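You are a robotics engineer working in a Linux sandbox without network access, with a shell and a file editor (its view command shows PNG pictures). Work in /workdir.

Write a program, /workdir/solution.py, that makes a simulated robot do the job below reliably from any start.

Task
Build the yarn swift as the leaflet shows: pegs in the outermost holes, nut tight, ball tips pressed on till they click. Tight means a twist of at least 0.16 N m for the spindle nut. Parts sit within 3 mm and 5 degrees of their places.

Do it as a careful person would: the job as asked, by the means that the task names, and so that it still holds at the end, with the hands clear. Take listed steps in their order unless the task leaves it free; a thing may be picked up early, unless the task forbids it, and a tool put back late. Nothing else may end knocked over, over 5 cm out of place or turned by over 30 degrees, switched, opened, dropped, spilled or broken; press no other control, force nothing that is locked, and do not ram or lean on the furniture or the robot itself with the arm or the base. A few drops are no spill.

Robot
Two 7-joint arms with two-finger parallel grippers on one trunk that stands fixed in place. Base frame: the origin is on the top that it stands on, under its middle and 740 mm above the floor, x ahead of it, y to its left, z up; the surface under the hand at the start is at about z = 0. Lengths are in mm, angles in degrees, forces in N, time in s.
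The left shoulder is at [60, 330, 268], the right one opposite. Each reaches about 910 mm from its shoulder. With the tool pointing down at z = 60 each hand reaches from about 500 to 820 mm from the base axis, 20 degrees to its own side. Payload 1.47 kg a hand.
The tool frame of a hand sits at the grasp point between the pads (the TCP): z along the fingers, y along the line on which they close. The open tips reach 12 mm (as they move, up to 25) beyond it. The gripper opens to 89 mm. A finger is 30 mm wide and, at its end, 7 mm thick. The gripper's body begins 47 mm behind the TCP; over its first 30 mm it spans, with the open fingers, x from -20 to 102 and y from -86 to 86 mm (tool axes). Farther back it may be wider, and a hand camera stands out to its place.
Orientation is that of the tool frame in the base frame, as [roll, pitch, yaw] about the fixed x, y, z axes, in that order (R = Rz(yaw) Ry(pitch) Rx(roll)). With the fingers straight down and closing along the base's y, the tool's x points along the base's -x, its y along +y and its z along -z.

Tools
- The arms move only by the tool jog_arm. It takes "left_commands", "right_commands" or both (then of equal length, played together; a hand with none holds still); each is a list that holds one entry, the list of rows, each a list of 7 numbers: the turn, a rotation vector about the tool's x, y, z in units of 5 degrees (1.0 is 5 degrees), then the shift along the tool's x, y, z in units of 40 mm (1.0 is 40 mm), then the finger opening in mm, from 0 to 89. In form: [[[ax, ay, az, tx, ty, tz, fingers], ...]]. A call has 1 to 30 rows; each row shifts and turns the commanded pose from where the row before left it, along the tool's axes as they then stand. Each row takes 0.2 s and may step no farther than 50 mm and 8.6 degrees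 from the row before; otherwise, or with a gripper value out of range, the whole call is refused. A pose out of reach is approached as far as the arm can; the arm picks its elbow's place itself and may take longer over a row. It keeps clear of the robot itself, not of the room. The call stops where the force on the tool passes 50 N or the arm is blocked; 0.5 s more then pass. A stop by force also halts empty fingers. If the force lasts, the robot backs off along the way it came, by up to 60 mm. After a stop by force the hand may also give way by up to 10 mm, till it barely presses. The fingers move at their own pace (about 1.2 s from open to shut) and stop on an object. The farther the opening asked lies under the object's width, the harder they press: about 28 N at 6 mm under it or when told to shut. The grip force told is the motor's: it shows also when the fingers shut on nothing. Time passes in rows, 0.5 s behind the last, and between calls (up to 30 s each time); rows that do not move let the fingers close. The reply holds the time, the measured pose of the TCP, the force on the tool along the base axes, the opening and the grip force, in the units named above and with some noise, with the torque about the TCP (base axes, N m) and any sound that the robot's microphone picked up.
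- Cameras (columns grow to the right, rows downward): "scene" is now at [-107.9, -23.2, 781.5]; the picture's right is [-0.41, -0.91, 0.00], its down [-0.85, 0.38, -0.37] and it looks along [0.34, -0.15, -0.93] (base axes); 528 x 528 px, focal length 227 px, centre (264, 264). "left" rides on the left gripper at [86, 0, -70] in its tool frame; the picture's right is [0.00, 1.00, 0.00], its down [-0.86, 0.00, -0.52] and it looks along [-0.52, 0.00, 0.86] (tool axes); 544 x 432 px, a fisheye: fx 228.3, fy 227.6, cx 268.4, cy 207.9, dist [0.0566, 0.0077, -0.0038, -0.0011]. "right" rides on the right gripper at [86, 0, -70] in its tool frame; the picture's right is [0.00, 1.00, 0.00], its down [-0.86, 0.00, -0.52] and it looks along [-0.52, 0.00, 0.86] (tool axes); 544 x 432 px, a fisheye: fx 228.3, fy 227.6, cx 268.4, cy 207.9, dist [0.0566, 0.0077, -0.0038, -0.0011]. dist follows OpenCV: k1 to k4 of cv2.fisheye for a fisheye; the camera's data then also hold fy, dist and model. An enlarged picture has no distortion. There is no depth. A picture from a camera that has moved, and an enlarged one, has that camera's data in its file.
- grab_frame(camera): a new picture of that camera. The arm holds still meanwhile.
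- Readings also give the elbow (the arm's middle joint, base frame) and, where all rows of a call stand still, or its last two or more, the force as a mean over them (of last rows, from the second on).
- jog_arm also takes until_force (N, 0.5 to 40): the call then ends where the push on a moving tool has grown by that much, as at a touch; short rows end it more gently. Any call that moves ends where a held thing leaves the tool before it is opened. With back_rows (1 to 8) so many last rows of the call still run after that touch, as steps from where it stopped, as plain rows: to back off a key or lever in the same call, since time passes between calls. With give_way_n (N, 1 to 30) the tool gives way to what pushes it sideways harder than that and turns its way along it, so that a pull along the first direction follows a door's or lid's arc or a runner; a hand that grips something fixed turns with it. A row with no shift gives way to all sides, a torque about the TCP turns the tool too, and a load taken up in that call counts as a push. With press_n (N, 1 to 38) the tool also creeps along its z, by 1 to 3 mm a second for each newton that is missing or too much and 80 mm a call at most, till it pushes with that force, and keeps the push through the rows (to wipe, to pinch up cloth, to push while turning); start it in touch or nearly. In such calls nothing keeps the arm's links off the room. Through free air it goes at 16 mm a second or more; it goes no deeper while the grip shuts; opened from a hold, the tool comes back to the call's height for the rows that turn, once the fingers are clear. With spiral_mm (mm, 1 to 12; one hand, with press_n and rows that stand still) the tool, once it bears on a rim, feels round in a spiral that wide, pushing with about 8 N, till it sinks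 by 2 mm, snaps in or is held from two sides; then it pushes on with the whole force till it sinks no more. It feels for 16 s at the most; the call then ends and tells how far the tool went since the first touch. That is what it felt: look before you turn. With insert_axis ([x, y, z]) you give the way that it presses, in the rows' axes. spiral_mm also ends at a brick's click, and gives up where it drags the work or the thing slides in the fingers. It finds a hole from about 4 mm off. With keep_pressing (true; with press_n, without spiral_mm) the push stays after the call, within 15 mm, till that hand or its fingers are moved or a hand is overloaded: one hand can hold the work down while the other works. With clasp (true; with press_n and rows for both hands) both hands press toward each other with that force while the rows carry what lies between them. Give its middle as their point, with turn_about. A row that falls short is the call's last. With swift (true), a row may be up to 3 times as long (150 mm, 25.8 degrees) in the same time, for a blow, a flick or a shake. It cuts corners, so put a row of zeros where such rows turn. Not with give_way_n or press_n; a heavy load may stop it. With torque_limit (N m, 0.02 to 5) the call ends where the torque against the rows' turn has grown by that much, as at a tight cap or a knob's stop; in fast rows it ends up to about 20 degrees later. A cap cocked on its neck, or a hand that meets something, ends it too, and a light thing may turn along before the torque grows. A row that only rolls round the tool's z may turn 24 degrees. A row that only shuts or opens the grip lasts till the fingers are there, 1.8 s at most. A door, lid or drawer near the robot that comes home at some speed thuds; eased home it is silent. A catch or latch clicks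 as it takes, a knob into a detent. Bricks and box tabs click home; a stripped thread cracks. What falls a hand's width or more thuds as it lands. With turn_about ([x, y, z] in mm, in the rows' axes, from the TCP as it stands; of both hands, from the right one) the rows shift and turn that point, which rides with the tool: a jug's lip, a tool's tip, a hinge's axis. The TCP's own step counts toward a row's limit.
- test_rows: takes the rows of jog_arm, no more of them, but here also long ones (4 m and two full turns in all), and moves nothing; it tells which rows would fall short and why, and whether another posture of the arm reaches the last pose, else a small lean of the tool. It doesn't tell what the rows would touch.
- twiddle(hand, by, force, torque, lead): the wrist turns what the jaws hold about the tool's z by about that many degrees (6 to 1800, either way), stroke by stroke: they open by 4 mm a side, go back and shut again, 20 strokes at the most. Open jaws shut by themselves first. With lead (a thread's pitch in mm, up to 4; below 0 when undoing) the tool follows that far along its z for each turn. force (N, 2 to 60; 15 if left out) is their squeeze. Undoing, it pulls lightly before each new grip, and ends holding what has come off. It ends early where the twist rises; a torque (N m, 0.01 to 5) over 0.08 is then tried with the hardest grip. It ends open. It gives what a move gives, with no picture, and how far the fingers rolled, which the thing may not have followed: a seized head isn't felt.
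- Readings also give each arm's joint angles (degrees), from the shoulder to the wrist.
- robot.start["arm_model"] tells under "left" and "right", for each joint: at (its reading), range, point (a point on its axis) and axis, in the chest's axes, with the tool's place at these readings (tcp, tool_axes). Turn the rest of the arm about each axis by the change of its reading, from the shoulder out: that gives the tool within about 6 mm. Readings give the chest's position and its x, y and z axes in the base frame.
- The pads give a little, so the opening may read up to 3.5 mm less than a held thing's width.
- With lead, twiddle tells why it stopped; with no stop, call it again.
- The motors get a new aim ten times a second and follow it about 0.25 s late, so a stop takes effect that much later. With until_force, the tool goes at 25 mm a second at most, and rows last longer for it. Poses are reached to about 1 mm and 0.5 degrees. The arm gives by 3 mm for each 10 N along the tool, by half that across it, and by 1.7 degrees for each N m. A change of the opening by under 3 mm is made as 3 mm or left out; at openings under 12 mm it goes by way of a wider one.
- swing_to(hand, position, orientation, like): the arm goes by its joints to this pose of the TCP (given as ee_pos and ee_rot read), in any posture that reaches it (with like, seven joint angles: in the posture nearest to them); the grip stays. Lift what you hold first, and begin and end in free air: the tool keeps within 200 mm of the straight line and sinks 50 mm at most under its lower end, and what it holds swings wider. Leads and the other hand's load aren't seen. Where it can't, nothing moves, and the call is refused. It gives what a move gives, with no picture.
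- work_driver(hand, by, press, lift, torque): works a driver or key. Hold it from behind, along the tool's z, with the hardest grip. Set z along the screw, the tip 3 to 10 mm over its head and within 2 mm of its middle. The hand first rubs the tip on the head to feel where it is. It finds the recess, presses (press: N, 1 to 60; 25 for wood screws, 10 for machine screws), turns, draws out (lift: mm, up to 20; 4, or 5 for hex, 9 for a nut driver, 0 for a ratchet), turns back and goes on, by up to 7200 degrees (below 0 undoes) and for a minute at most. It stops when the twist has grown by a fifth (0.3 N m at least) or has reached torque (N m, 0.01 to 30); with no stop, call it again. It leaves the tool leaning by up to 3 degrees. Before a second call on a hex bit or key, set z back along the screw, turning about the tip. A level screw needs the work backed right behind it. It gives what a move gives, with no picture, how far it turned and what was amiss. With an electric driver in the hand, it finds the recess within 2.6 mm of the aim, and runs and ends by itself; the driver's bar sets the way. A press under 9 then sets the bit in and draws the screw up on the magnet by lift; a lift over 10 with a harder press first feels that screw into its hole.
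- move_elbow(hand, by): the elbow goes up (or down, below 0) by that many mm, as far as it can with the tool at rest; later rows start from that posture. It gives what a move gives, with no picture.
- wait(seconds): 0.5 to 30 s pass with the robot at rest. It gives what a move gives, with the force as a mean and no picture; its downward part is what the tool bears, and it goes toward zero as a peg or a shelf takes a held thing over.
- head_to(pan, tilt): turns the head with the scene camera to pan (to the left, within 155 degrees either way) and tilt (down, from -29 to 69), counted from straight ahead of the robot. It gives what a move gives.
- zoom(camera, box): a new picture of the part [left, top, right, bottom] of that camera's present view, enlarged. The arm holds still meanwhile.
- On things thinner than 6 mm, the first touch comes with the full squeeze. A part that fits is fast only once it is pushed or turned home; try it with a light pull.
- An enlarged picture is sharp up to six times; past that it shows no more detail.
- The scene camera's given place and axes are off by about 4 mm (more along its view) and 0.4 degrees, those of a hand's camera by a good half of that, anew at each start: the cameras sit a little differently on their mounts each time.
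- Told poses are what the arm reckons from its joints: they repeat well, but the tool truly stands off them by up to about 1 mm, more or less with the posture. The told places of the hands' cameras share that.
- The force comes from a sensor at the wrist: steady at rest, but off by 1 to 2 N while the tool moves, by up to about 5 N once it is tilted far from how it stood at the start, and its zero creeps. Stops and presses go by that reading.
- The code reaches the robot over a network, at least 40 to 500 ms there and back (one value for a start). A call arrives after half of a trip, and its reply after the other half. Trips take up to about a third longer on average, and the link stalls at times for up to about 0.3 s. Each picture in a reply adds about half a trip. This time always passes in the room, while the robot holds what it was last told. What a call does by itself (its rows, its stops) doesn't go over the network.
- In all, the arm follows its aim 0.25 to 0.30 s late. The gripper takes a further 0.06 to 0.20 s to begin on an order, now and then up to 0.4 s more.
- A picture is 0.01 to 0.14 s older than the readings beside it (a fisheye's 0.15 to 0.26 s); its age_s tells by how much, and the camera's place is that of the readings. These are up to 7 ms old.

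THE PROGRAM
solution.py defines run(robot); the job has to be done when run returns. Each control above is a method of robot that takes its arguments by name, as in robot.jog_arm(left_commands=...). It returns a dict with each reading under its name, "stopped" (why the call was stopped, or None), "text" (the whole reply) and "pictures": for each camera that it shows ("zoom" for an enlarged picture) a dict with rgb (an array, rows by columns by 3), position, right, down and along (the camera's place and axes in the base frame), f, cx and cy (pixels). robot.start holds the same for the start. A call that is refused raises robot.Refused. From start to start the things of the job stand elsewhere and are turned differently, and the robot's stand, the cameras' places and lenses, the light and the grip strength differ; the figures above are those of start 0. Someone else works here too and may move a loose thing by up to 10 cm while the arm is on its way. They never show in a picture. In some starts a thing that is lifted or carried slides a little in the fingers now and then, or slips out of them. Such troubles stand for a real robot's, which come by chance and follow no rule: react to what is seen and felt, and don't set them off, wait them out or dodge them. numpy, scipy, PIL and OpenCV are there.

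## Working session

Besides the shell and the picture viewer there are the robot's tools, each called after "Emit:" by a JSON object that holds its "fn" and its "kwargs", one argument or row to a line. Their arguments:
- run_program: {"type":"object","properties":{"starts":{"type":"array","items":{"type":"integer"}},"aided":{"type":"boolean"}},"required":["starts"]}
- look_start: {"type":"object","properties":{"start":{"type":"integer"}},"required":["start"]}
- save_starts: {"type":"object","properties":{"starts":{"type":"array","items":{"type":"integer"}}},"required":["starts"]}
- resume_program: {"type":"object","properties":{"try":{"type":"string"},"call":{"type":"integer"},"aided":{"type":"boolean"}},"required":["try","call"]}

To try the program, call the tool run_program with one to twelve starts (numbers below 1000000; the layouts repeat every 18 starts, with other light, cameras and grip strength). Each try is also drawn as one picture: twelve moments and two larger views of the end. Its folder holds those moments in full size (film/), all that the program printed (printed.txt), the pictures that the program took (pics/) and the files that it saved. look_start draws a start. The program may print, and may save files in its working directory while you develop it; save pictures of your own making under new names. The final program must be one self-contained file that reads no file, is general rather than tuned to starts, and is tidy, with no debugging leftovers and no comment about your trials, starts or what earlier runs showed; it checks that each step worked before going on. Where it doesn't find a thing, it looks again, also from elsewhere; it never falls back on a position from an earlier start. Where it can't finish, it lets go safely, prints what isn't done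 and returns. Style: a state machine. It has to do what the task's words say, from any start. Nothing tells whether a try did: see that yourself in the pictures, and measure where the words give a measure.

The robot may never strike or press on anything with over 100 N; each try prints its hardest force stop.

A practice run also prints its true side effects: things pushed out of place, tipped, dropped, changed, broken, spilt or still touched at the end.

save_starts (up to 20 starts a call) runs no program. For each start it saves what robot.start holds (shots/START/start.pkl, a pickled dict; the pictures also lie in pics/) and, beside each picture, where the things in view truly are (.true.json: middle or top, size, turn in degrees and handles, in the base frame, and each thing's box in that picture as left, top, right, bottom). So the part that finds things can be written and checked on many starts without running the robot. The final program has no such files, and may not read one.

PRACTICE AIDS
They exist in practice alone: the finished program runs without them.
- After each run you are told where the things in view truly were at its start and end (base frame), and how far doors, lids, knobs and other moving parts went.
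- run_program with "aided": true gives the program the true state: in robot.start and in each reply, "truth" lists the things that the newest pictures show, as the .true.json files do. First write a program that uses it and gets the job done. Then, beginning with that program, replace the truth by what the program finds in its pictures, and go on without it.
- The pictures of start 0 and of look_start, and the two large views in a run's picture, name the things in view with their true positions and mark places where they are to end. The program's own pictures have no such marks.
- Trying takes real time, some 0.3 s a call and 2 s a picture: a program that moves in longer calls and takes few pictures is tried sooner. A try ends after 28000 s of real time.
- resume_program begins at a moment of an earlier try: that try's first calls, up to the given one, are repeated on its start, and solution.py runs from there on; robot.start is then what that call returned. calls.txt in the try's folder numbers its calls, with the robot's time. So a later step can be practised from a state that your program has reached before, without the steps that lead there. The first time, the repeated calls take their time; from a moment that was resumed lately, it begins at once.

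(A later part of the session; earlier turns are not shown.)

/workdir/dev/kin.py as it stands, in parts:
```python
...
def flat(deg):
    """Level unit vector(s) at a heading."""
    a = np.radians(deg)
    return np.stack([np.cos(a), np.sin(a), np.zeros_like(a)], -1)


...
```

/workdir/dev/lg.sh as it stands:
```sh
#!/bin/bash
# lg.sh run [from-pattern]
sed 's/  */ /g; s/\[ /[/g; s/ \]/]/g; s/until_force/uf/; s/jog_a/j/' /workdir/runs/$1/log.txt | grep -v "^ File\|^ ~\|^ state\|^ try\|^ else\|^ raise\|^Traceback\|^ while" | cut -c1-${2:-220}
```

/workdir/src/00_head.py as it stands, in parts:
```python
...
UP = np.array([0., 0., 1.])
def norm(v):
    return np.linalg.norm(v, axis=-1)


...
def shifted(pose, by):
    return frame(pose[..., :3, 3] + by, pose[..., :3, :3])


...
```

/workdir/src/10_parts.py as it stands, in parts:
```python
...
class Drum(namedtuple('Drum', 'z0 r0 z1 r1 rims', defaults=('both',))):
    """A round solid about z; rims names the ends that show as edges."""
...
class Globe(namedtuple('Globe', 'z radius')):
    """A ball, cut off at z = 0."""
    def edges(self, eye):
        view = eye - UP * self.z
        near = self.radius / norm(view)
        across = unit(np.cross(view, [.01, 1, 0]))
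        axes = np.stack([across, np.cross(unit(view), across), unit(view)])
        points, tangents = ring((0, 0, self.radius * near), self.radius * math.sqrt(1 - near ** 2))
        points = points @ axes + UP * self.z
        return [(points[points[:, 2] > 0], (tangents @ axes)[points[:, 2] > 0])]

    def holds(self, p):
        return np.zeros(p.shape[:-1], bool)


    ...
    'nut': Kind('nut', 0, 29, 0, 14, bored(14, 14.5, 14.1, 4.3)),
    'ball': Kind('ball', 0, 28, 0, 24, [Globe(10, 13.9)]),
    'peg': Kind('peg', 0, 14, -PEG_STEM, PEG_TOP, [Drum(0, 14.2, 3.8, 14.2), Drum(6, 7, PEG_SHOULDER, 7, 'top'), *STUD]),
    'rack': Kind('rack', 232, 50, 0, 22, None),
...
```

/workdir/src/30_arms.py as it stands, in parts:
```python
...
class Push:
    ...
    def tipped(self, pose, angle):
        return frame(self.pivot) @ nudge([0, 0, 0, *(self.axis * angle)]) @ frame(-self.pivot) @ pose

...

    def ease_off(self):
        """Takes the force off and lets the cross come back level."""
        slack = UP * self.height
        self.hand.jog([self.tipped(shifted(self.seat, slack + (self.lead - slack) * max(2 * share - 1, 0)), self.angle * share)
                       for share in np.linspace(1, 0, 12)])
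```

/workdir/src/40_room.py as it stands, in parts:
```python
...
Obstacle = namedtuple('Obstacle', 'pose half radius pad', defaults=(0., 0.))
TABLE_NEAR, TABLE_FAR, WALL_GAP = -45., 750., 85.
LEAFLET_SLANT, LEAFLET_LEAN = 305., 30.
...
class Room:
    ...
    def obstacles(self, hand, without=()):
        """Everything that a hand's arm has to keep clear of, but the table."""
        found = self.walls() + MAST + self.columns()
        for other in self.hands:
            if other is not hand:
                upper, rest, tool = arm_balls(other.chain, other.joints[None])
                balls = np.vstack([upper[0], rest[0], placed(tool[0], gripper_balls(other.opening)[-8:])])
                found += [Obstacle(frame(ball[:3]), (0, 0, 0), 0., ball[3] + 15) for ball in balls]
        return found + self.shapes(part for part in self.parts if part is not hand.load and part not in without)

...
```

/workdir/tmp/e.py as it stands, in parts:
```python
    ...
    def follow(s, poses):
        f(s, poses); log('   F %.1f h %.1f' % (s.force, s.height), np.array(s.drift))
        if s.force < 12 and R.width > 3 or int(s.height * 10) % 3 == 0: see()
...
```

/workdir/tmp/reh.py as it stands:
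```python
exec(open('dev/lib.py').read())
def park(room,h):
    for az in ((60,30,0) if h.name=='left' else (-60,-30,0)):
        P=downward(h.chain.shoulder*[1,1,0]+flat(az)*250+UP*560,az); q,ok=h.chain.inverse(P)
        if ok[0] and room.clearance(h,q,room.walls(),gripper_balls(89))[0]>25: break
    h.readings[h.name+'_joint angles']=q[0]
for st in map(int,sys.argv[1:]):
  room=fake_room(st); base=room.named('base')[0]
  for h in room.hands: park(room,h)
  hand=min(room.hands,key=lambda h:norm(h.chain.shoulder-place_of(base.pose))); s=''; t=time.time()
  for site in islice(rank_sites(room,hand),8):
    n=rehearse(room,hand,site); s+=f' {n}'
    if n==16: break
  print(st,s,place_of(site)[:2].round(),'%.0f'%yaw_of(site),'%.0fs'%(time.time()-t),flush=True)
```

```bash
cd /workdir && dev/lg.sh 029_start0 190 | awk '/STATE approach.*built 8/,/STATE approach.*built 9/' ; dev/lg.sh 029_start0 190 | awk '/STATE approach.*built 12/,/STATE approach.*built 13/'; ls runs/029_start0 | head -5
```

```text
STATE approach call 220 built 8 peg
 221 515s swing r [219.6 -489. 162.2] [-179.8 -0.1 -9.1] F [-0.4 0.7 0.4] T [-11 -7 0] w 70.3 0.1
 222 517s j r 2 [219.8 -488.9 162.2] [-179.9 -0.1 -9.1] F [-0.4 0.7 0.5] T [-10 -7 0] w 28.3 0.1
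 fit 59 fitted sup 0.82 n 226 at [220. -492.3 22.] d [-0.6 3.2 0.] [0. 0. 0.]
STATE pick call 223 built 8 peg
 224 518s j r 1 [219.9 -492.2 136.9] [-179.8 -0.1 -9.1] F [0. 0.2 0.1] T [-5 -1 1] w 28.3 0.0
 225 520s j r 6 {'uf': 8} [219.8 -491.9 101.9] [-179.8 0. -9.1] F [-0.5 0.3 0.1] T [-3 -8 1] w 28.3 0.1
 226 521s j r 1 [219.8 -492.1 104.3] [-179.9 -0.1 -9.1] F [-0.1 0.4 -0.2] T [-6 -2 1] w 28.3 0.1
 227 522s j r 2 [219.8 -492.4 96.5] [-179.9 -0.1 -9.1] F [-0.3 0.5 0.4] T [-7 -5 1] w 28.3 0.0
 228 524s j r 3 [220. -492.3 91.7] [-179.9 -0.1 -9.1] F [-0.2 0.4 0.2] T [-7 -3 1] w 28.3 0.0
 229 526s j r 2 [219.9 -492.3 91.6] [-179.9 -0.1 -9.1] F [-0.2 0.3 0.2] T [-6 -3 1] w 14.0 28.3
 230 528s j r 6 [220.2 -492.4 115.8] [-179.9 -0.1 -9.1] F [-0.3 0.5 -0.3] T [-9 -5 0] w 14.0 27.8
 231 529s j r 4 [219.4 -492.1 161.6] [-179.9 -0.1 -9.1] F [-0.3 0.5 -0.3] T [-9 -6 0] w 14.0 28.1
STATE bring call 231 built 8 peg
 232 531s swing r [378.7 -337.7 208.6] [180. 0.2 35.4] F [-0.2 0.3 0.1] T [-5 -4 0] w 14.0 27.6
 233 533s swing r [368.5 -40.3 217.9] [-179.9 0. 79.7] F [-0.1 0.3 0.2] T [-4 -3 1] w 14.0 27.8
 fit 60 measure_load sup 0.97 n 115 at [368.6 -40.9 148.3] d [-0.7 -0.4 0.] [0. 0. 0.]
 fit 61 measure_load sup 0.85 n 126 at [368.5 -41.8 146.1] d [-1.6 -0.3 -2.2] [0.1 9.6 0.]
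 fit 62 measure_seat sup 0.94 n 114 at [368.6 -40. 88.] d [0.9 0.6 0.] [0. 0. -0.4]
STATE plug_in call 235 built 8 peg
 236 534s j r 2 [368.2 -39.4 186.3] [-179.9 0. 79.7] F [-0.1 0. 0.2] T [-1 -2 1] w 14.0 28.5
 237 536s j r 2 [368.3 -39.6 178.4] [-179.9 0. 79.7] F [-0.3 0.5 0.3] T [-7 -6 1] w 14.0 28.2
 238 538s j r 10 [368.5 -39.7 168.2] [-179.9 0.1 79.7] F [-0.5 0.2 0.2] T [-7 -5 0] w 14.0 28.0
 239 541s j r 10 [371. -33.5 154.8] [-178.8 4.1 79.8] F [-1.3 -1.4 2.1] T [-20 0 2] w 14.0 27.4
 240 542s j r 2 [372.5 -31.2 150.9] [-178.6 5.1 79.7] F [-0.8 -0.9 5.3] T [-20 4 3] w 14.0 27.8
 241 543s j r 2 [372.4 -30.3 148.9] [-178.7 5.1 79.7] F [-0.6 -0.1 5.8] T [-23 5 1] w 14.0 28.0
 242 544s j r 2 [372.5 -30.5 147.7] [-178.7 5. 79.7] F [-0.4 0.1 7.1] T [-13 0 2] w 14.0 27.8
 243 546s j r 2 [372.8 -30.7 146.4] [-178.8 5.3 79.7] F [-0.6 0.2 8.2] T [-15 -3 2] w 14.0 27.9
 244 547s j r 2 [372.5 -30.4 144.2] [-178.8 5.4 79.7] F [-0.3 -0.3 9.9] T [-17 3 2] w 14.0 27.9
 245 548s j r 2 [372.8 -31. 142.1] [-178.8 5.2 79.7] F [0. 0.6 9.4] T [-12 1 2] w 14.0 27.7
 246 549s j r 2 [372.9 -31.2 140.1] [-178.8 5.2 79.7] F [-0.6 0.5 9.5] T [-15 -4 2] w 14.0 28.2
 247 550s j r 2 [371.7 -31.2 138.1] [-178.9 5.2 79.7] F [-0.3 0.5 9.5] T [-16 -3 2] w 14.0 28.0
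 248 551s j r 2 [372.5 -31.6 136.8] [-178.8 5.2 79.7] F [-0.7 -0.1 10.3] T [-12 -3 4] w 14.0 27.9
 249 552s j r 2 [371.7 -31.6 135.8] [-178.9 5. 79.7] F [-0.2 0.8 12.1] T [-9 -2 3] w 14.0 28.3
 250 554s j r 2 [372.4 -31.5 134.7] [-178.9 5.4 79.7] F [-0.5 0. 14.6] T [-11 10 -2] w 14.0 28.1
 251 555s j r 2 [373.2 -31.4 133.2] [-178.5 5.7 79.7] F [-0.5 -0.6 18.] T [-20 9 1] w 14.0 27.7
 252 558s j r 12 [368.8 -39.6 157.2] [180. 0.2 79.8] F [-0.4 0.3 -0.1] T [-5 -2 -2] w 14.0 28.4
STATE release call 252 built 8 peg
 253 559s j r 2 [368.8 -39.6 157.2] [180. 0.2 79.7] F [-0.2 0.3 0.] T [-5 -4 0] w 25.5 0.0
 254 561s j r 6 [368.8 -39.2 240.4] [179.9 0.2 79.7] F [-0.5 0.3 -0.5] T [-5 -7 -1] w 25.5 0.1
STATE check call 254 built 8 peg
 fit 63 check sup 0.74 n 95 at [368.5 -41.5 88.] d [-1.5 -0.2 0.] [0. 0. 0.]
 fit 64 check sup 0.63 n 69 at [369.5 -36.8 88.] d [3.3 -0.4 0.] [0. 0. 0.]
STATE tick_off call 255 built 8 peg
STATE choose call 255 built 9 peg
STATE approach call 255 built 9 peg
STATE approach call 365 built 12 ball
 366 716s swing r [240.4 -197.1 264.2] [-177.4 22.4 57.3] F [0.5 1.2 -0.1] T [-15 10 6] w 25.5 0.0
 367 718s swing r [298.3 -355. 289.7] [-176.6 14.6 18.8] F [0.5 0.6 0.] T [-9 9 4] w 25.5 0.1
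 368 720s swing r [243.7 -538.6 185.5] [-177.6 7. -20.1] F [0.2 0.2 0.2] T [-5 3 1] w 25.5 0.0
 369 722s swing r [49.5 -607.3 95.6] [-179.9 0.1 -60.1] F [-0.1 0.5 0.3] T [-7 -2 0] w 25.5 0.0
 370 723s j r 2 [49.8 -607.4 96.7] [-180. 0.1 -60.1] F [-0.1 0.4 0.2] T [-7 -2 -1] w 41.7 0.1
 fit 83 fitted sup 0.84 n 64 at [51.1 -611.3 0.] d [1.4 -3.6 0.] [0. 0. 0.]
STATE pick call 371 built 12 ball
 372 724s j r 1 [51.4 -611. 71.3] [-180. 0.2 -60.] F [-0.1 0.6 0.] T [-9 -2 1] w 41.7 0.1
 373 726s j r 6 {'uf': 8} [51.3 -611.5 36.3] [-180. 0.2 -60.1] F [-0.1 0.3 0.2] T [-6 -2 1] w 41.7 0.1
 374 727s j r 1 [51.2 -611.1 38.6] [-180. 0.1 -60.1] F [-0.3 0.5 -0.1] T [-9 -3 0] w 41.7 0.0
 375 728s j r 2 [51.2 -611.4 30.5] [-180. 0.2 -60.1] F [0.1 0.3 -0.1] T [-6 1 1] w 41.7 0.1
 376 730s j r 3 [51.1 -611.8 26.1] [-180. 0.1 -60.1] F [-0.1 0.1 -0.2] T [-3 -2 1] w 41.7 0.1
 377 732s j r 2 [51.1 -611.7 26.1] [-180. 0.1 -60.1] F [-0.2 0.1 0.1] T [-4 -2 1] w 26.9 27.8
 378 734s j r 6 [51. -611. 50.5] [-180. 0.1 -60.1] F [0. 0.7 -0.2] T [-11 0 1] w 26.9 27.9
 379 735s j r 4 [51.2 -610.7 97.] [-180. 0.1 -60.1] F [0.1 0.4 0.2] T [-7 2 0] w 26.9 27.9
STATE bring call 379 built 12 ball
 380 738s swing r [369.4 -471.5 290.5] [179.9 0.4 9.6] F [-0.3 0.2 0.3] T [-3 -6 2] w 26.9 28.1
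 381 740s swing r [369.4 -40.3 264.9] [-179.8 0. 79.5] F [0. 0.5 -0.3] T [-9 0 1] w 26.9 27.5
 fit 84 measure_load sup 0.86 n 50 at [369.7 -40.9 238.8] d [-0.2 -0.5 0.] [0. 0. 0.]
 fit 85 measure_load sup 1.00 n 50 at [369.4 -41.8 238.] d [-1.2 -0.4 -0.8] [0. -0.1 0.]
 fit 86 measure_seat sup 0.77 n 70 at [369.9 -36.7 88.] d [3.7 0.3 0.] [0. 0. 0.]
STATE press_on call 383 built 12 ball
 384 742s j r 2 [369.9 -34.9 227.6] [-179.8 0. 79.4] F [-0.1 0.4 0.] T [-6 -2 1] w 26.9 28.3
 385 743s j r 2 [369.8 -35. 219.9] [-179.8 0. 79.3] F [-0.3 0.4 0.2] T [-6 -4 2] w 26.9 28.0
 386 746s j r 8 [370. -35.1 212.2] [-179.8 0. 79.3] F [0.1 0.5 0.6] T [-4 0 1] w 26.9 27.8
 387 748s j r 10 [373.8 -26.3 198.4] [-178.8 3.9 79.4] F [-0.2 -0.1 0.3] T [-8 1 2] w 26.9 28.6
 388 749s j r 2 [375. -23.9 194.8] [-178.6 4.9 79.4] F [0. 0.6 2.3] T [-12 3 2] w 26.9 27.3
 389 750s j r 2 [375.3 -23.8 193.2] [-178.6 4.8 79.4] F [-0.1 0.5 3.7] T [-10 1 1] w 26.9 27.9
 390 752s j r 2 [375.8 -24.3 191.1] [-178.6 5.2 79.4] F [0. 0.6 4.1] T [-8 0 2] w 26.9 28.0
 391 753s j r 2 [375.8 -23.7 190.] [-178.6 5.1 79.4] F [0. 0.4 5.3] T [-3 0 2] w 26.9 28.1
 392 754s j r 2 [375.1 -23.2 189.1] [-178.7 5.1 79.4] F [0. 0.4 6.3] T [-6 -1 1] w 26.9 27.9
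 393 755s j r 2 [375.3 -23. 187.9] [-178.7 5.1 79.4] F [-0.2 0.3 7.2] T [-6 -2 1] w 26.9 28.1
 394 756s j r 2 [375.7 -23.3 186.9] [-178.8 5.2 79.4] F [0.3 1.2 8.2] T [-7 0 1] w 26.9 27.9
 395 757s j r 2 [375.3 -23.2 185.] [-178.8 5.2 79.4] F [0.3 1. 8.3] T [-11 2 2] w 26.9 27.5
 396 758s j r 2 [374.9 -23. 183.1] [-178.8 5.3 79.4] F [0.2 0.8 8.7] T [-13 1 3] w 26.9 28.2 heard: snap
 397 762s j r 12 [370.1 -35.8 204.7] [179.9 0. 79.4] F [-0.6 0.1 -0.3] T [-6 -5 0] w 26.9 28.0
STATE release call 397 built 12 ball
 398 763s j r 2 [369.4 -35.4 204.7] [179.9 0. 79.4] F [-0.3 0.4 0.1] T [-7 -4 1] w 39.5 0.1
 399 765s j r 4 [369.5 -35. 252.1] [179.9 -0.1 79.4] F [-0.1 0.2 0.] T [-5 -2 0] w 39.5 0.0
STATE check call 399 built 12 ball
 fit 87 check sup 0.80 n 64 at [369.9 -36. 178.5] d [0.7 0.2 0.] [0. 0. 0.]
STATE tick_off call 400 built 12 ball
STATE choose call 400 built 13 ball
STATE approach call 400 built 13 ball
calls.txt
film.png
fit_001.jpg
fit_002.jpg
fit_003.jpg
```

```bash
cd /workdir && cp -r src tmp/src_029 && dev/lg.sh 029_start2 170 | awk '/STATE plug_in.*built 11/,/STATE approach.*built 12/' | head -70; dev/lg.sh 029_start2 170 | awk '/STATE press_on.*built 12/,/STATE press_on.*built 14/' | head -130
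```

```text
STATE plug_in call 410 built 11 peg
 411 818s j r 1 [154.7 -141.9 192.7] [-180. 15.3 51.6] F [0.4 0. 0.4] T [4 4 -2] w 14.0 26.0
 412 819s j r 2 [154.7 -142.1 184.3] [180. 15.5 51.6] F [0.2 0.2 0.5] T [2 1 1] w 14.0 26.1
 413 820s j r 1 [154.8 -141.9 193.3] [180. 15.5 51.6] F [0.2 0.1 0.3] T [3 2 0] w 14.0 26.1
 414 822s j r 2 [155. -141.6 184.9] [180. 15.5 51.6] F [0.6 0.1 0.6] T [5 5 -2] w 14.0 26.2
 415 824s j r 10 [155.2 -141.4 175.] [180. 15.5 51.6] F [0. -0.1 1.] T [6 -3 1] w 14.0 25.6
 416 827s j r 10 [149.2 -136.1 160.6] [175.9 15.6 50.4] F [-0.1 0.3 3.1] T [0 -4 1] w 14.0 25.9
 417 828s j r 2 [147.6 -134.8 156.9] [174.7 15.3 50.1] F [0.5 -0.3 7.7] T [-5 -14 2] w 14.0 25.6
 418 830s j r 2 [147.7 -133. 154.8] [174. 15.5 50.] F [0.3 0.6 10.9] T [-10 1 -1] w 14.0 26.2
 419 831s j r 2 [147.2 -133.3 153.5] [173.9 15.3 50.] F [0.3 -0.1 14.3] T [-3 -10 0] w 14.0 25.6
 420 832s j r 2 [147.3 -132.4 151.8] [173.4 15.3 50.] F [-1.9 1.3 17.9] T [0 -7 1] w 14.0 26.3
 421 833s j r 2 [146.7 -133. 149.7] [173.2 15.2 50.] F [-0.8 0.8 20.5] T [-8 -10 -1] w 14.0 25.7
 422 834s j r 2 [145.9 -134.3 144.5] [173. 15.1 50.] F [-0.6 0. 16.5] T [-3 -12 -1] w 13.6 26.3
 423 835s j r 2 [147.1 -134.3 144.3] [173.3 15.1 50.1] F [-1.8 1.1 15.9] T [6 -4 2] w 13.6 25.5
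 424 837s j r 2 [147.3 -135. 143.2] [173.4 15. 50.2] F [-3. 1.4 16.3] T [12 -11 5] w 14.0 25.4
 425 838s j r 2 [146.7 -136.3 140.1] [173. 15.1 50.] F [-1.4 -0.7 16.4] T [-1 -17 -1] w 14.0 26.0
 426 839s j r 2 [147.8 -137.5 136.] [172.7 15.2 49.8] F [0.7 -3.3 12.3] T [-1 -24 -8] w 14.0 26.0
 427 842s j r 12 [155.3 -140.7 155.8] [179.9 15.2 51.7] F [0.1 0.1 0.4] T [0 -4 0] w 14.0 25.3
STATE press_home call 427 built 11 peg
 428 844s j r 2 [155.4 -140.7 155.7] [-179.6 15.3 51.8] F [-0.1 0.4 0.4] T [-1 -3 2] w 25.6 0.0 heard: thud
 429 846s j r 6 [154.6 -141. 240.1] [-179.6 15.2 51.8] F [-0.1 0.3 0.5] T [-1 -3 1] w 26.0 0.0
 430 848s j r 2 [154.7 -141. 239.9] [-179.6 15.3 51.8] F [0.1 0.4 0.7] T [-2 0 1] w 0.0 21.6
 431 849s j r 3 [152.1 -144.7 232.] [-179.9 -0.1 51.7] F [-0.3 0.6 0.5] T [-6 -5 2] w 0.0 21.5
 432 850s j r 2 [151.8 -145.3 223.5] [-179.8 0. 51.7] F [0.3 0.7 0.9] T [-9 3 0] w 0.0 21.3
 433 851s j r 1 [151.8 -145.4 233.] [-179.8 -0.1 51.7] F [-0.3 0.7 -0.1] T [-9 -5 1] w 0.0 21.0
 434 852s j r 2 [151.8 -145.6 225.1] [-179.8 0. 51.7] F [0.1 0.6 0.2] T [-6 0 0] w 0.0 20.6
 435 854s j r 6 [152. -145.3 218.7] [-179.8 0. 51.7] F [0.2 0.4 0.2] T [-4 2 1] w 0.0 20.6
 436 857s j r 10 [142.8 -138.5 202.7] [175.9 -0.3 51.6] F [-0.1 0.6 0.3] T [-5 -1 1] w 0.0 21.2
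 437 858s j r 2 [141.8 -137.5 198.2] [175.2 0.1 51.6] F [-0.2 0.4 0.6] T [-3 -2 1] w 0.0 20.8
 438 860s j r 2 [142.1 -137.5 195.8] [175.2 0.1 51.6] F [0. 0.2 0.5] T [1 -1 1] w 0.0 20.7
 439 861s j r 2 [142.9 -137.8 194.7] [175.2 0.1 51.6] F [0. 0.3 0.6] T [-1 0 0] w 0.0 21.0
 440 862s j r 2 [142.7 -138.1 192.4] [175.2 0.1 51.6] F [-0.4 0. 0.4] T [3 -5 0] w 0.0 21.1
 441 863s j r 2 [142.5 -138.3 189.9] [175.2 0.1 51.6] F [0.4 0.4 0.] T [-2 6 -1] w 0.0 21.1
 442 866s j r 12 [151.5 -145.4 205.2] [179.8 0. 51.7] F [-0.2 0.5 0.5] T [-4 -4 0] w 0.0 20.9
 443 868s j r 3 [151.4 -145.5 235.5] [179.8 0. 51.7] F [0.2 0.3 0.3] T [-2 2 0] w 0.0 21.0
STATE release call 443 built 11 peg
 444 870s j r 2 [151.4 -145.5 235.2] [179.8 0. 51.7] F [0.3 0.5 0.2] T [-5 4 0] w 26.0 0.3
 445 871s j r 1 [151.2 -145.4 240.] [179.8 0. 51.7] F [0.1 0.5 0.5] T [-5 0 0] w 26.0 0.0
STATE check call 445 built 11 peg
 fit 86 check sup 0.14 n 94 at [151.1 -140.6 88.] d [3.6 3.5 0.] [0. 0. 0.]
 fit 87 check sup 0.22 n 70 at [151.9 -135.4 88.] d [8.2 6.2 0.] [0. 0. 0.]
STATE tick_off call 446 built 11 peg
STATE choose call 446 built 12 peg
STATE approach call 446 built 12 ball
STATE press_on call 468 built 12 ball
 469 907s j r 2 [459.1 -135.9 228.8] [-179.9 0. 10.4] F [-0.4 0.6 0.6] T [-5 -6 1] w 26.0 25.5
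 470 908s j r 2 [459.1 -135.9 220.5] [-179.9 0. 10.4] F [0. 0.6 0.4] T [-6 -1 1] w 26.0 25.6
 471 911s j r 8 [459.5 -135.4 213.6] [-179.9 0. 10.4] F [0.3 0.9 0.4] T [-10 2 2] w 26.0 25.8
 472 914s j r 10 [467.1 -128.5 199.1] [177.7 3.5 10.3] F [-0.1 0. 1.2] T [4 0 1] w 26.0 25.7
 473 915s j r 2 [468.4 -126.7 196.] [177.4 4.5 10.2] F [0. 0.4 3.7] T [-1 3 -1] w 26.0 26.3
 474 916s j r 2 [469.6 -126.5 195.2] [177.4 4.4 10.2] F [0.1 0.8 5.7] T [-4 2 0] w 26.0 26.1
 475 917s j r 2 [469.8 -126.4 194.1] [177. 4.5 10.2] F [0.2 1. 7.3] T [-8 0 2] w 26.0 26.3
 476 918s j r 2 [470.2 -126.4 192.8] [177. 4.4 10.2] F [0.6 1.4 9.2] T [-10 -4 2] w 26.0 25.7
 477 920s j r 2 [470. -126.3 190.2] [177.1 4.7 10.3] F [0.8 1.2 7.3] T [-2 -2 1] w 26.0 25.5
 478 921s j r 2 [468.9 -127.1 187.6] [177. 4.9 10.3] F [0.7 1. 5.5] T [-1 1 1] w 25.2 25.5
 479 922s j r 2 [468. -128.2 186.7] [177. 4.9 10.3] F [0.3 0.8 5.5] T [-3 -4 2] w 25.2 25.8
 480 923s j r 2 [467.7 -127.4 185.8] [177. 4.6 10.3] F [0.5 0.4 6.1] T [1 -2 2] w 25.2 26.0
 481 926s j r 12 [459.4 -135.5 205.4] [179.9 0.3 10.3] F [0. 0.8 0.3] T [-11 -2 0] w 25.2 26.2
STATE press_home call 481 built 12 ball
 482 928s j r 2 [459.3 -135.5 205.3] [-179.7 0. 10.3] F [0.1 0.8 0.2] T [-9 0 -1] w 40.0 0.1
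 483 930s j r 4 [458.9 -135.7 253.2] [-179.7 -0.1 10.3] F [-0.1 0.7 -0.3] T [-8 -2 0] w 40.0 0.0
 484 932s j r 2 [458.8 -135.7 252.8] [-179.7 0. 10.3] F [-0.1 0.8 0.3] T [-8 -3 0] w 0.0 20.5
 485 933s j r 1 [457.1 -137. 245.8] [-179.7 0. 10.3] F [0.3 0.3 0.2] T [-1 2 1] w 0.0 20.4
 486 934s j r 2 [457.4 -137. 237.2] [-179.7 0.1 10.3] F [-0.4 0.9 0.4] T [-10 -8 1] w 0.0 19.7
 487 936s j r 6 [457.6 -136.8 231.9] [-179.7 0. 10.3] F [-0.4 0.4 0.5] T [-2 -8 1] w 0.0 20.3
 488 939s j r 10 [465.6 -129.3 217.6] [177.9 3.6 10.3] F [0. 0.7 1.] T [-4 -4 1] w 0.0 19.6
 489 940s j r 2 [467.5 -127.5 213.4] [177.2 4.2 10.3] F [0.3 0.4 2.9] T [3 -1 1] w 0.0 19.9
 490 942s j r 2 [468.2 -126.6 212.] [177.2 4.1 10.3] F [0.6 1.1 4.3] T [-6 0 2] w 0.0 20.2
 491 943s j r 2 [469.3 -126.6 210.5] [177.3 4.5 10.3] F [0.5 1.1 5.5] T [-2 -3 0] w 0.0 20.1
 492 944s j r 2 [469. -126.7 209.9] [177.3 4.3 10.3] F [1. 1.4 7.3] T [-1 -4 1] w 0.0 20.1
 493 945s j r 2 [469.7 -125.6 208.2] [177.3 4.2 10.3] F [1.4 1.7 9.7] T [-7 -3 1] w 0.0 20.4
 494 946s j r 2 [470.4 -125.9 207.1] [177.1 4.5 10.3] F [1.6 1.8 11.8] T [-2 -1 -1] w 0.0 20.0
 495 948s j r 2 [470.6 -125.4 206.2] [177.1 4.3 10.4] F [2.2 2.3 14.1] T [-6 -3 1] w 0.0 20.1
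 496 949s j r 2 [471.3 -124.9 205.] [176.9 4.3 10.4] F [1.9 2.6 17.] T [-6 -11 2] w 0.0 19.9
 497 950s j r 2 [471.9 -124.1 203.7] [176.7 4.4 10.2] F [2.6 2.2 20.1] T [-2 -7 2] w 0.0 20.2
 498 951s j r 2 [472.5 -123.3 202.5] [176.6 4.7 10.3] F [2.7 2.7 22.5] T [-4 -10 2] w 0.0 19.2
 499 952s j r 2 [473. -123.3 201.6] [176.6 4.6 10.3] F [3.1 3.1 24.1] T [-5 -7 1] w 0.0 20.0
 500 954s j r 2 [473.1 -122.9 200.6] [176.6 4.6 10.3] F [3.8 3.5 26.8] T [-6 -7 2] w 0.0 20.5
 501 955s j r 2 [474.1 -122.3 199.4] [176.2 4.7 10.3] F [4.2 3.2 29.1] T [1 -9 2] w 0.0 20.4
 502 956s j r 2 [474.6 -122.1 198.3] [176.3 4.5 10.3] F [5. 4.1 31.2] T [-4 -7 3] w 0.0 19.9
 503 957s j r 2 [474.2 -121.9 197.6] [176.4 4.7 10.] F [5.2 4.5 33.6] T [-4 -18 4] w 0.0 20.0
 504 959s j r 2 [475.3 -121.5 196.1] [176.2 5. 10.] F [6.3 5. 35.6] T [-2 -17 4] w 0.0 19.7
 505 962s j r 12 [456.7 -137. 228.1] [-179.9 0.1 10.4] F [-0.3 0.5 0.8] T [-6 -3 1] w 0.0 20.2
 506 963s j r 3 [456.8 -137.6 258.2] [-179.9 0.1 10.4] F [-0.3 0.3 0.] T [-3 -7 0] w 0.0 19.8
STATE release call 506 built 12 ball
 507 965s j r 2 [456.8 -137.5 258.] [-179.9 0.1 10.4] F [-0.5 0.5 0.1] T [-5 -9 0] w 40.0 0.0
 508 966s j r 1 [457.5 -137.1 252.4] [-179.9 0.1 10.4] F [0. 0.5 0.] T [-4 -1 0] w 40.0 0.0
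STATE check call 508 built 12 ball
 fit 96 check sup 0.95 n 64 at [456.1 -138.4 178.5] d [-1.4 -1.3 0.] [0. 0. 0.]
STATE tick_off call 509 built 12 ball
STATE choose call 509 built 13 ball
STATE approach call 509 built 13 ball
 510 968s swing r [491.7 -414.1 290.] [-179.6 0. 5.2] F [-0.2 0.7 0.] T [-7 -3 1] w 40.0 0.1
 511 971s swing r [351.6 -650.4 96.3] [-179.8 0. 0.3] F [-0.4 0.3 0.2] T [-3 -8 1] w 40.0 0.1
 512 973s j r 2 [351. -651.5 95.9] [-179.8 0. 0.] F [-0.4 0.2 0.] T [-1 -8 0] w 42.8 0.1
 fit 97 fitted sup 0.67 n 64 at [351.1 -650.2 0.] d [0.6 1.2 0.] [0. 0. 0.]
STATE pick call 513 built 13 ball
 514 974s j r 1 [351.5 -650.4 71.5] [-179.8 0. 0.] F [-0.3 1.1 0.] T [-13 -5 1] w 42.8 0.0
 515 976s j r 6 {'uf': 8} [351.4 -650.1 37.1] [-179.8 0. 0.] F [-0.2 0.5 0.2] T [-4 -6 1] w 42.8 0.0
 516 978s j r 1 [350.9 -649.8 38.5] [-179.8 0. 0.] F [0.1 0.6 0.2] T [-5 0 0] w 42.8 0.0
 517 979s j r 2 [351.1 -650. 30.3] [-179.8 0.1 0.] F [0. 0.7 0.5] T [-8 -2 1] w 42.8 0.0
 518 980s j r 2 [351.2 -650.2 27.1] [-179.8 0. 0.] F [0.1 0.4 0.1] T [-3 -1 2] w 42.8 0.1
 519 982s j r 2 [351.1 -650. 27.] [-179.8 0. 0.] F [-0.1 0.3 0.2] T [-1 -5 2] w 26.4 25.7
 520 984s j r 7 [351.4 -650. 50.7] [-179.8 0. 0.] F [-0.2 0.2 -0.1] T [0 -5 0] w 26.4 26.1
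 521 986s j r 4 [350.9 -649.8 97.] [-179.8 0. 0.] F [0.1 0.7 0.3] T [-8 0 -1] w 26.4 25.7
STATE bring call 521 built 13 ball
 522 988s swing r [158.4 -404.1 265.2] [-180. 0. 11.8] F [-0.1 0.5 0.1] T [-3 -2 1] w 26.0 25.5
 fit 98 measure_load sup 0.91 n 46 at [157.4 -404.9 238.2] d [-1.2 -0.6 0.] [0. 0. 0.]
 fit 99 measure_load sup 0.89 n 46 at [157.5 -404.9 238.3] d [-1. -0.6 0.1] [0. -0.1 0.]
 fit 100 measure_seat sup 0.76 n 70 at [155.7 -405. 88.] d [-2.6 -2.3 0.] [0. 0. 0.]
STATE press_on call 524 built 13 ball
 525 990s j r 2 [157.1 -404.6 227.6] [179.9 0. 11.8] F [-0.3 0.3 -0.4] T [-1 -4 2] w 26.0 26.0
 526 992s j r 2 [156.8 -404.5 220.] [179.9 0. 11.7] F [0.3 0.6 0.1] T [-6 4 1] w 26.0 25.8
 527 994s j r 8 [156.7 -404.5 212.8] [179.9 0. 11.7] F [0.3 0.6 0.1] T [-5 2 1] w 26.0 25.6
 528 997s j r 10 [149.1 -410.6 197.9] [-177.9 -3.5 11.7] F [0.3 0.3 0.7] T [0 -1 1] w 26.0 26.4
 529 998s j r 2 [147.7 -412.5 194.9] [-177.8 -4.4 11.7] F [-0.2 0.6 2.6] T [-7 2 0] w 26.0 25.5
 530 999s j r 2 [147.6 -413.1 193.4] [-177.5 -4.7 11.7] F [-0.1 0.8 3.5] T [-8 -1 0] w 26.0 25.8
 531 1000s j r 2 [147.5 -412.6 191.5] [-177.6 -4.7 11.7] F [-0.3 0.3 4.9] T [-8 1 0] w 26.0 25.7
 532 1002s j r 2 [146.8 -412.7 190.] [-177.6 -4.8 11.7] F [-0.4 0.5 5.6] T [-7 -7 -1] w 26.0 25.8
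 533 1003s j r 2 [147.4 -413.3 188.8] [-177.6 -4.8 11.7] F [-1.1 0.3 7.2] T [-9 -7 0] w 26.0 25.3
 534 1004s j r 2 [146.8 -412.2 186.1] [-177.2 -5.1 11.6] F [-0.2 0.8 6.7] T [-4 -6 1] w 25.2 25.7
 535 1005s j r 2 [147.5 -413. 185.3] [-177.2 -5.1 11.7] F [-0.7 0.3 8.1] T [-4 -7 3] w 25.6 25.3
 536 1006s j r 2 [146.9 -413.1 184.5] [-177.3 -5.2 11.6] F [-0.4 0.3 9.2] T [-3 -6 2] w 25.6 25.8
 537 1010s j r 12 [157.2 -404. 205.8] [-179.9 -0.1 11.6] F [-0.4 0.5 -0.1] T [-4 -9 1] w 25.6 25.9
STATE press_home call 537 built 13 ball
 538 1011s j r 2 [157.1 -404.1 205.7] [-179.9 -0.1 11.6] F [-0.3 0.5 0.2] T [-5 -5 0] w 40.0 0.0
 539 1013s j r 4 [157.1 -404.2 252.4] [-179.9 -0.1 11.6] F [-0.4 0.5 0.1] T [-5 -8 0] w 40.0 0.1
 540 1015s j r 2 [157.2 -404.3 252.6] [-179.9 -0.1 11.6] F [-0.3 0.5 0.] T [-6 -6 0] w 0.0 20.0
 541 1016s j r 1 [155.7 -405.2 246.2] [-179.9 -0.1 11.6] F [0. 0.4 0.2] T [-3 -1 2] w 0.0 19.9
 542 1017s j r 2 [155.7 -405.2 238.] [-179.9 0. 11.6] F [-0.1 0.5 0.1] T [-5 -4 1] w 0.0 20.7
 543 1019s j r 6 [155.9 -405.1 232.5] [-179.9 -0.1 11.6] F [-0.4 0.5 0.2] T [-6 -8 0] w 0.0 19.9
 544 1022s j r 10 [146.7 -413.3 217.3] [-177.7 -3.7 11.5] F [-0.2 0.5 0.9] T [-4 -5 -1] w 0.0 20.3
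 545 1023s j r 2 [145.5 -414.7 213.2] [-177.4 -4. 11.5] F [-0.7 0.3 2.4] T [-7 -2 0] w 0.0 19.9
 546 1024s j r 2 [145.3 -415.1 211.8] [-177.4 -4.5 11.5] F [-0.7 0.3 3.6] T [-7 -4 -1] w 0.0 20.1
 547 1025s j r 2 [145. -415.2 210.2] [-177.6 -4.6 11.5] F [-0.7 -0.4 6.8] T [-4 0 1] w 0.0 20.3
 548 1027s j r 2 [144.2 -415.1 208.9] [-177.5 -5.2 11.5] F [-0.8 -0.8 9.] T [0 -2 0] w 0.0 20.2
 549 1028s j r 2 [143.1 -416.7 207.5] [-177.2 -5.6 11.4] F [-1.1 0.1 12.3] T [-11 -5 0] w 0.0 19.6
 550 1029s j r 2 [143.2 -416.9 206.3] [-177.3 -5.7 11.3] F [-2.2 -0.7 15.1] T [-4 -12 0] w 0.0 19.9
 551 1030s j r 2 [143. -417.5 204.9] [-177.2 -6.1 11.2] F [-2.6 -1.2 18.3] T [-10 -9 -2] w 0.0 20.3
 552 1031s j r 2 [141.8 -417.8 203.3] [-177.3 -6.7 11.6] F [-2.3 -1.4 21.6] T [-11 -7 -2] w 0.0 19.9
 553 1033s j r 2 [141.2 -419.1 202.] [-177.2 -7. 11.4] F [-2.8 -1.2 24.7] T [-12 -12 1] w 0.0 20.3
 554 1034s j r 2 [140.7 -419. 200.7] [-177.3 -7.4 11.1] F [-3.3 -2.2 28.] T [-9 -12 -2] w 0.0 19.8
 555 1035s j r 2 [140.6 -420.4 198.9] [-176.9 -7.9 11.4] F [-4.6 -2.1 32.] T [-9 -16 -1] w 0.0 19.6
 556 1036s j r 2 [139.6 -420.6 197.3] [-177.3 -8.1 11.2] F [-4.5 -2.9 35.8] T [-11 -7 -1] w 0.0 19.9
 557 1040s j r 12 [156.1 -405.6 229.9] [-180. 0. 11.4] F [-0.4 0.5 0.] T [-4 -9 0] w 0.0 20.5
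 558 1041s j r 4 [155.8 -405.8 259.4] [179.9 -0.1 11.4] F [-0.2 0.7 0.4] T [-7 -4 0] w 0.0 19.7
TROUBLE the ball does not go home
PRINT the ball does not go home
STATE recover call 558 built 13 ball
 559 1043s j r 2 [155.8 -405.9 259.5] [179.9 -0.1 11.4] F [-0.4 0.6 0.2] T [-5 -8 0] w 41.2 0.1
 560 1044s j r 3 [156.2 -406. 275.1] [179.9 -0.1 11.4] F [0. 0.6 0.3] T [-6 -3 0] w 41.2 0.0
STATE search call 560 built 13 
 561 1047s swing r [309.7 -404.9 430.3] [-180. 0.2 -0.1] F [-0.2 0.9 -0.2] T [-9 -5 1] w 41.2 0.1
STATE choose call 562 built 13 
STATE approach call 562 built 13 ball
 563 1050s swing r [207.5 -735.9 96.9] [179.8 0. -15.] F [0.2 0.6 0.1] T [-7 0 0] w 41.2 0.0
 564 1052s j r 2 [207.5 -736. 96.8] [179.8 0. -15.] F [-0.1 0.4 0.1] T [-4 -3 0] w 41.2 0.2
 fit 101 fitted sup 0.72 n 64 at [206.7 -734.8 0.] d [-0.8 1.5 0.] [0. 0. 0.]
STATE pick call 565 built 13 ball
 566 1053s j r 1 [206.4 -735.3 71.8] [179.8 0. -15.] F [-0.2 0.5 0.2] T [-6 -5 2] w 41.2 0.1
 567 1055s j r 6 {'uf': 8} [207.2 -734.4 36.9] [179.9 0. -15.] F [0.2 0.6 0.3] T [-6 2 1] w 41.2 0.0
 568 1056s j r 1 [207.1 -734.7 39.2] [179.8 0. -15.] F [0.3 0.5 0.2] T [-4 4 2] w 41.2 0.0
 569 1058s j r 2 [207.1 -734.4 31.2] [179.8 0. -15.] F [-0.1 0.4 0.3] T [-4 -3 1] w 41.2 0.1
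 570 1059s j r 3 [206.9 -734.7 26.7] [179.8 0. -15.] F [-0.3 0.9 0.3] T [-12 -5 1] w 41.2 0.1
 571 1061s j r 2 [206.9 -734.7 26.9] [179.8 0. -15.] F [-0.1 0.7 0.2] T [-7 -5 1] w 26.0 26.1
 572 1063s j r 6 [206.4 -734.4 50.4] [179.8 0. -15.] F [-0.2 0.4 0.1] T [-2 -4 2] w 26.0 25.3
 573 1065s j r 4 [206.7 -734.8 95.3] [179.8 0. -15.] F [-0.2 0.4 0.3] T [-3 -4 0] w 26.0 26.0
STATE bring call 573 built 13 ball
 574 1068s swing r [157.6 -403. 264.3] [-180. -0.1 11.2] F [0.1 1. 0.3] T [-12 0 0] w 26.0 25.8
 fit 102 measure_load sup 0.83 n 46 at [158.1 -403.7 237.4] d [0.4 -0.8 0.] [0. 0. 0.]
 fit 103 measure_load sup 0.89 n 46 at [156.7 -403.6 236.2] d [-0.9 -0.4 -1.2] [0. -0.1 0.]
 fit 104 measure_seat sup 0.33 n 70 at [146.2 -401.7 88.] d [-10.4 -5.3 0.] [0. 0. 0.]
TROUBLE the place for the ball is not where it was
PRINT the place for the ball is not where it was
```

```bash
cd /workdir && python3 - <<'E'
import re
def sub(f,a,b):
    s=open(f).read(); assert s.count(a)==1,(f,a,s.count(a)); open(f,'w').write(s.replace(a,b))
P='src/10_parts.py'
sub(P,'''        return [(points[points[:, 2] > 0], (tangents @ axes)[points[:, 2] > 0])]

    def holds(self, p):
        return np.zeros(p.shape[:-1], bool)
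''','''        return [(points[points[:, 2] > 0], (tangents @ axes)[points[:, 2] > 0])]

    def holds(self, p):
        return (p[..., 2] > 0) & (norm(p - UP * self.z) < self.radius - .3)
''')
sub(P,"[Globe(10, 13.9)]","[Globe(11, 13.5), Drum(0, 10.5, 5, 12.4, 'bottom')]")
sub(P,"Drum(0, 14.2, 3.8, 14.2)","Drum(0, 14, 3.8, 14)")
sub('src/40_room.py',"ball[3] + 15) for ball in balls]","ball[3] + ARM_GAP) for ball in balls]")
sub('src/40_room.py',"TABLE_NEAR, TABLE_FAR, WALL_GAP = -45., 750., 85.","TABLE_FAR, WALL_GAP, ARM_GAP = 750., 85., 55.")
sub('src/30_arms.py','''    def ease_off(self):''','''    def rock(self, radius):
        """Circles about the line of the push, to free a part that has tilted or caught on an edge."""
        leads = [*(self.lead + radius * flat(np.arange(0, 361, 45))), self.lead]
        self.follow([self.tipped(shifted(self.seat, lead), self.angle) for lead in leads])

    def ease_off(self):''')
E
python3 tmp/reh.py 0 1 2 3 4 5 6 7 8 9 10 11 12 13 14 15 16 17; cat tmp/e.py; dev/lg.sh 029_start1 170 | awk '/STATE approach.*built 3/,0' | head -40
```

```text
0  16 [ 295. -224.] 152 2s
1  16 [270. 365.] 144 2s
2  16 [ 294. -271.] 51 2s
3  16 [295. 367.] 143 2s
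4  16 [ 274. -309.] 48 2s
5  16 [280. 387.] 62 2s
6  16 [ 265. -284.] 57 2s
7  16 [ 280. -286.] 57 2s
8  16 [285. 334.] 45 2s
9  16 [304. 336.] 45 2s
10  16 [319. 208.] 126 2s
11  16 [270. 387.] 148 2s
12  16 [ 315. -122.] 29 2s
13  16 [265. 243.] 116 2s
14  16 [274. 355.] 54 2s
15  16 [ 271. -397.] 118 2s
16  16 [ 279. -225.] 68 2s
17  16 [300. 197.] 121 2s

def experiment(job, name):
    L, R = job.hands; log(name, place_of(job.target))
    Room.obstacles = (lambda f: lambda s, h, without=(): [o for o in f(s, h, without) if not o.pad])(Room.obstacles)
    T = place_of(job.target)
    job.room.travel(L, downward(T + UP * 10 + flat(110) * 130, 110, 50))
    def see(t=''):
        p = L.look(place_of(R.pose) - UP * 27 if R.width > 3 and R.width < 30 else T + UP * 3, 30); cv2.imwrite('side_%03d.jpg' % _N['calls'], p.rgb[::-1, ::-1, ::-1].astype(np.uint8)); log('SEE', _N['calls'], t)
    f = Push.follow
    def follow(s, poses):
        f(s, poses); log('   F %.1f h %.1f' % (s.force, s.height), np.array(s.drift))
        if s.force < 12 and R.width > 3 or int(s.height * 10) % 3 == 0: see()
    Push.follow = follow
    g = Push.__init__
    def init(s, *a): see('before'); g(s, *a)
    Push.__init__ = init
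    see('start')
    nxt = job.press_on(); see('after')
    if nxt == job.press_home:
        try: job.press_home()
        except Trouble as t: log(t)
        see('end')
STATE approach call 87 built 3 washer
 88 195s swing l [329.3 102.8 183.9] [-179.8 9.4 -28.5] F [0.5 0.5 -0.3] T [-10 6 2] w 50.0 0.0
 89 swing_to REFUSED it found no way there; nothing moved
TROUBLE swing_to was refused: it found no way there; nothing moved
PRINT swing_to was refused: it found no way there; nothing moved
STATE recover call 89 built 3 washer
 90 197s j l 3 [329.8 103.4 199.8] [-179.9 9.3 -28.3] F [0.5 0.6 -0.3] T [-10 7 3] w 50.0 0.0
STATE search call 90 built 3 
 91 200s swing l [408. 390.1 392.] [179.4 4.5 15.4] F [0.5 0.2 0.] T [-4 5 -1] w 50.0 0.1
 92 203s swing l [186.1 546.6 559.4] [180. 0. 60.1] F [0.4 -0.1 0.1] T [2 4 0] w 50.0 0.0
 93 205s swing r [309.6 -154.8 429.6] [179.9 0. 0.1] F [0.3 0. 0.9] T [0 6 1] w 88.7 0.0
STATE choose call 94 built 3 
 95 208s swing r [310.1 -329.8 560.3] [-179.9 -0.1 0.] F [0.4 0.1 0.6] T [-1 6 0] w 88.7 0.0
STATE approach call 95 built 3 washer
 96 211s swing l [497.1 240.7 358.4] [179.8 3.6 -7.7] F [0.5 0.1 -0.1] T [-3 5 0] w 50.0 0.1
 97 214s swing l [126.5 -155.7 97.4] [-179.8 7. -74.9] F [0.3 0.2 -0.5] T [-4 4 2] w 50.0 0.1
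 98 217s j l 2 [126.2 -155.7 97.3] [-179.8 7.1 -75.] F [0.5 0.1 -0.2] T [-3 6 2] w 45.9 0.1
 fit 24 fitted sup 0.94 n 198 at [124.7 -158.1 0.] d [-0.3 -5.1 0.] [0. 0. 0.]
STATE pick call 99 built 3 washer
 100 219s j l 1 [126.1 -160.9 72.3] [-179.8 7.1 -74.9] F [0.6 -0.1 -0.6] T [0 7 2] w 45.9 0.0
 101 221s j l 6 {'uf': 8} [125.7 -160.7 37.6] [-179.8 7.1 -75.] F [0.6 0.1 -0.3] T [-1 6 3] w 45.9 0.0
 102 222s j l 1 [125.7 -160.8 39.8] [-179.8 7. -75.] F [0.6 0.2 -0.4] T [-3 7 2] w 45.9 0.2
 103 224s j l 2 [125.7 -160.8 31.2] [-179.8 7.1 -75.] F [0.5 0.1 -0.2] T [0 6 2] w 45.9 0.1
 104 225s j l 2 [126. -160.8 27.5] [-179.8 7.1 -75.] F [0.3 0.3 -0.3] T [-5 3 2] w 45.9 0.0
 105 227s j l 2 [126. -160.8 27.7] [-179.8 7.1 -75.] F [0.6 0.2 -0.2] T [-3 7 2] w 32.0 27.8
 106 229s j l 7 [125.1 -160.7 51.7] [-179.8 7.1 -74.9] F [0.4 0.2 -0.7] T [-1 5 0] w 32.0 27.6
 107 231s j l 4 [125.8 -160.8 74.7] [-179.8 7.1 -74.9] F [0.5 -0.1 -0.7] T [3 5 2] w 32.0 28.0 left hand out of reach, approached as far as the arm can: row 3 (row 3: the
TROUBLE the left hand was stopped: fell short
PRINT the left hand was stopped: fell short
STATE recover call 107 built 3 washer
 108 232s j l 4 [125.5 -160.7 75.5] [-179.8 7. -74.9] F [0.2 0.1 -0.5] T [-3 1 2] w 32.0 27.6 left hand out of reach, approached as far as the arm can: row 1 (row 1: the 
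STATE bring call 108 built 3 washer
 109 swing_to REFUSED it found no way there; nothing moved
TROUBLE swing_to was refused: it found no way there; nothing moved
PRINT swing_to was refused: it found no way there; nothing moved
STATE recover call 109 built 3 washer
 110 234s j l 3 [125.5 -160.7 75.4] [-179.8 7.1 -75.] F [0.4 0.2 -0.2] T [-5 4 2] w 32.0 28.4 left hand out of reach, approached as far as the arm can: row 1 (row 1: the 
STATE bring call 110 built 3 washer
 111 swing_to REFUSED it found no way there; nothing moved
TROUBLE swing_to was refused: it found no way there; nothing moved
```

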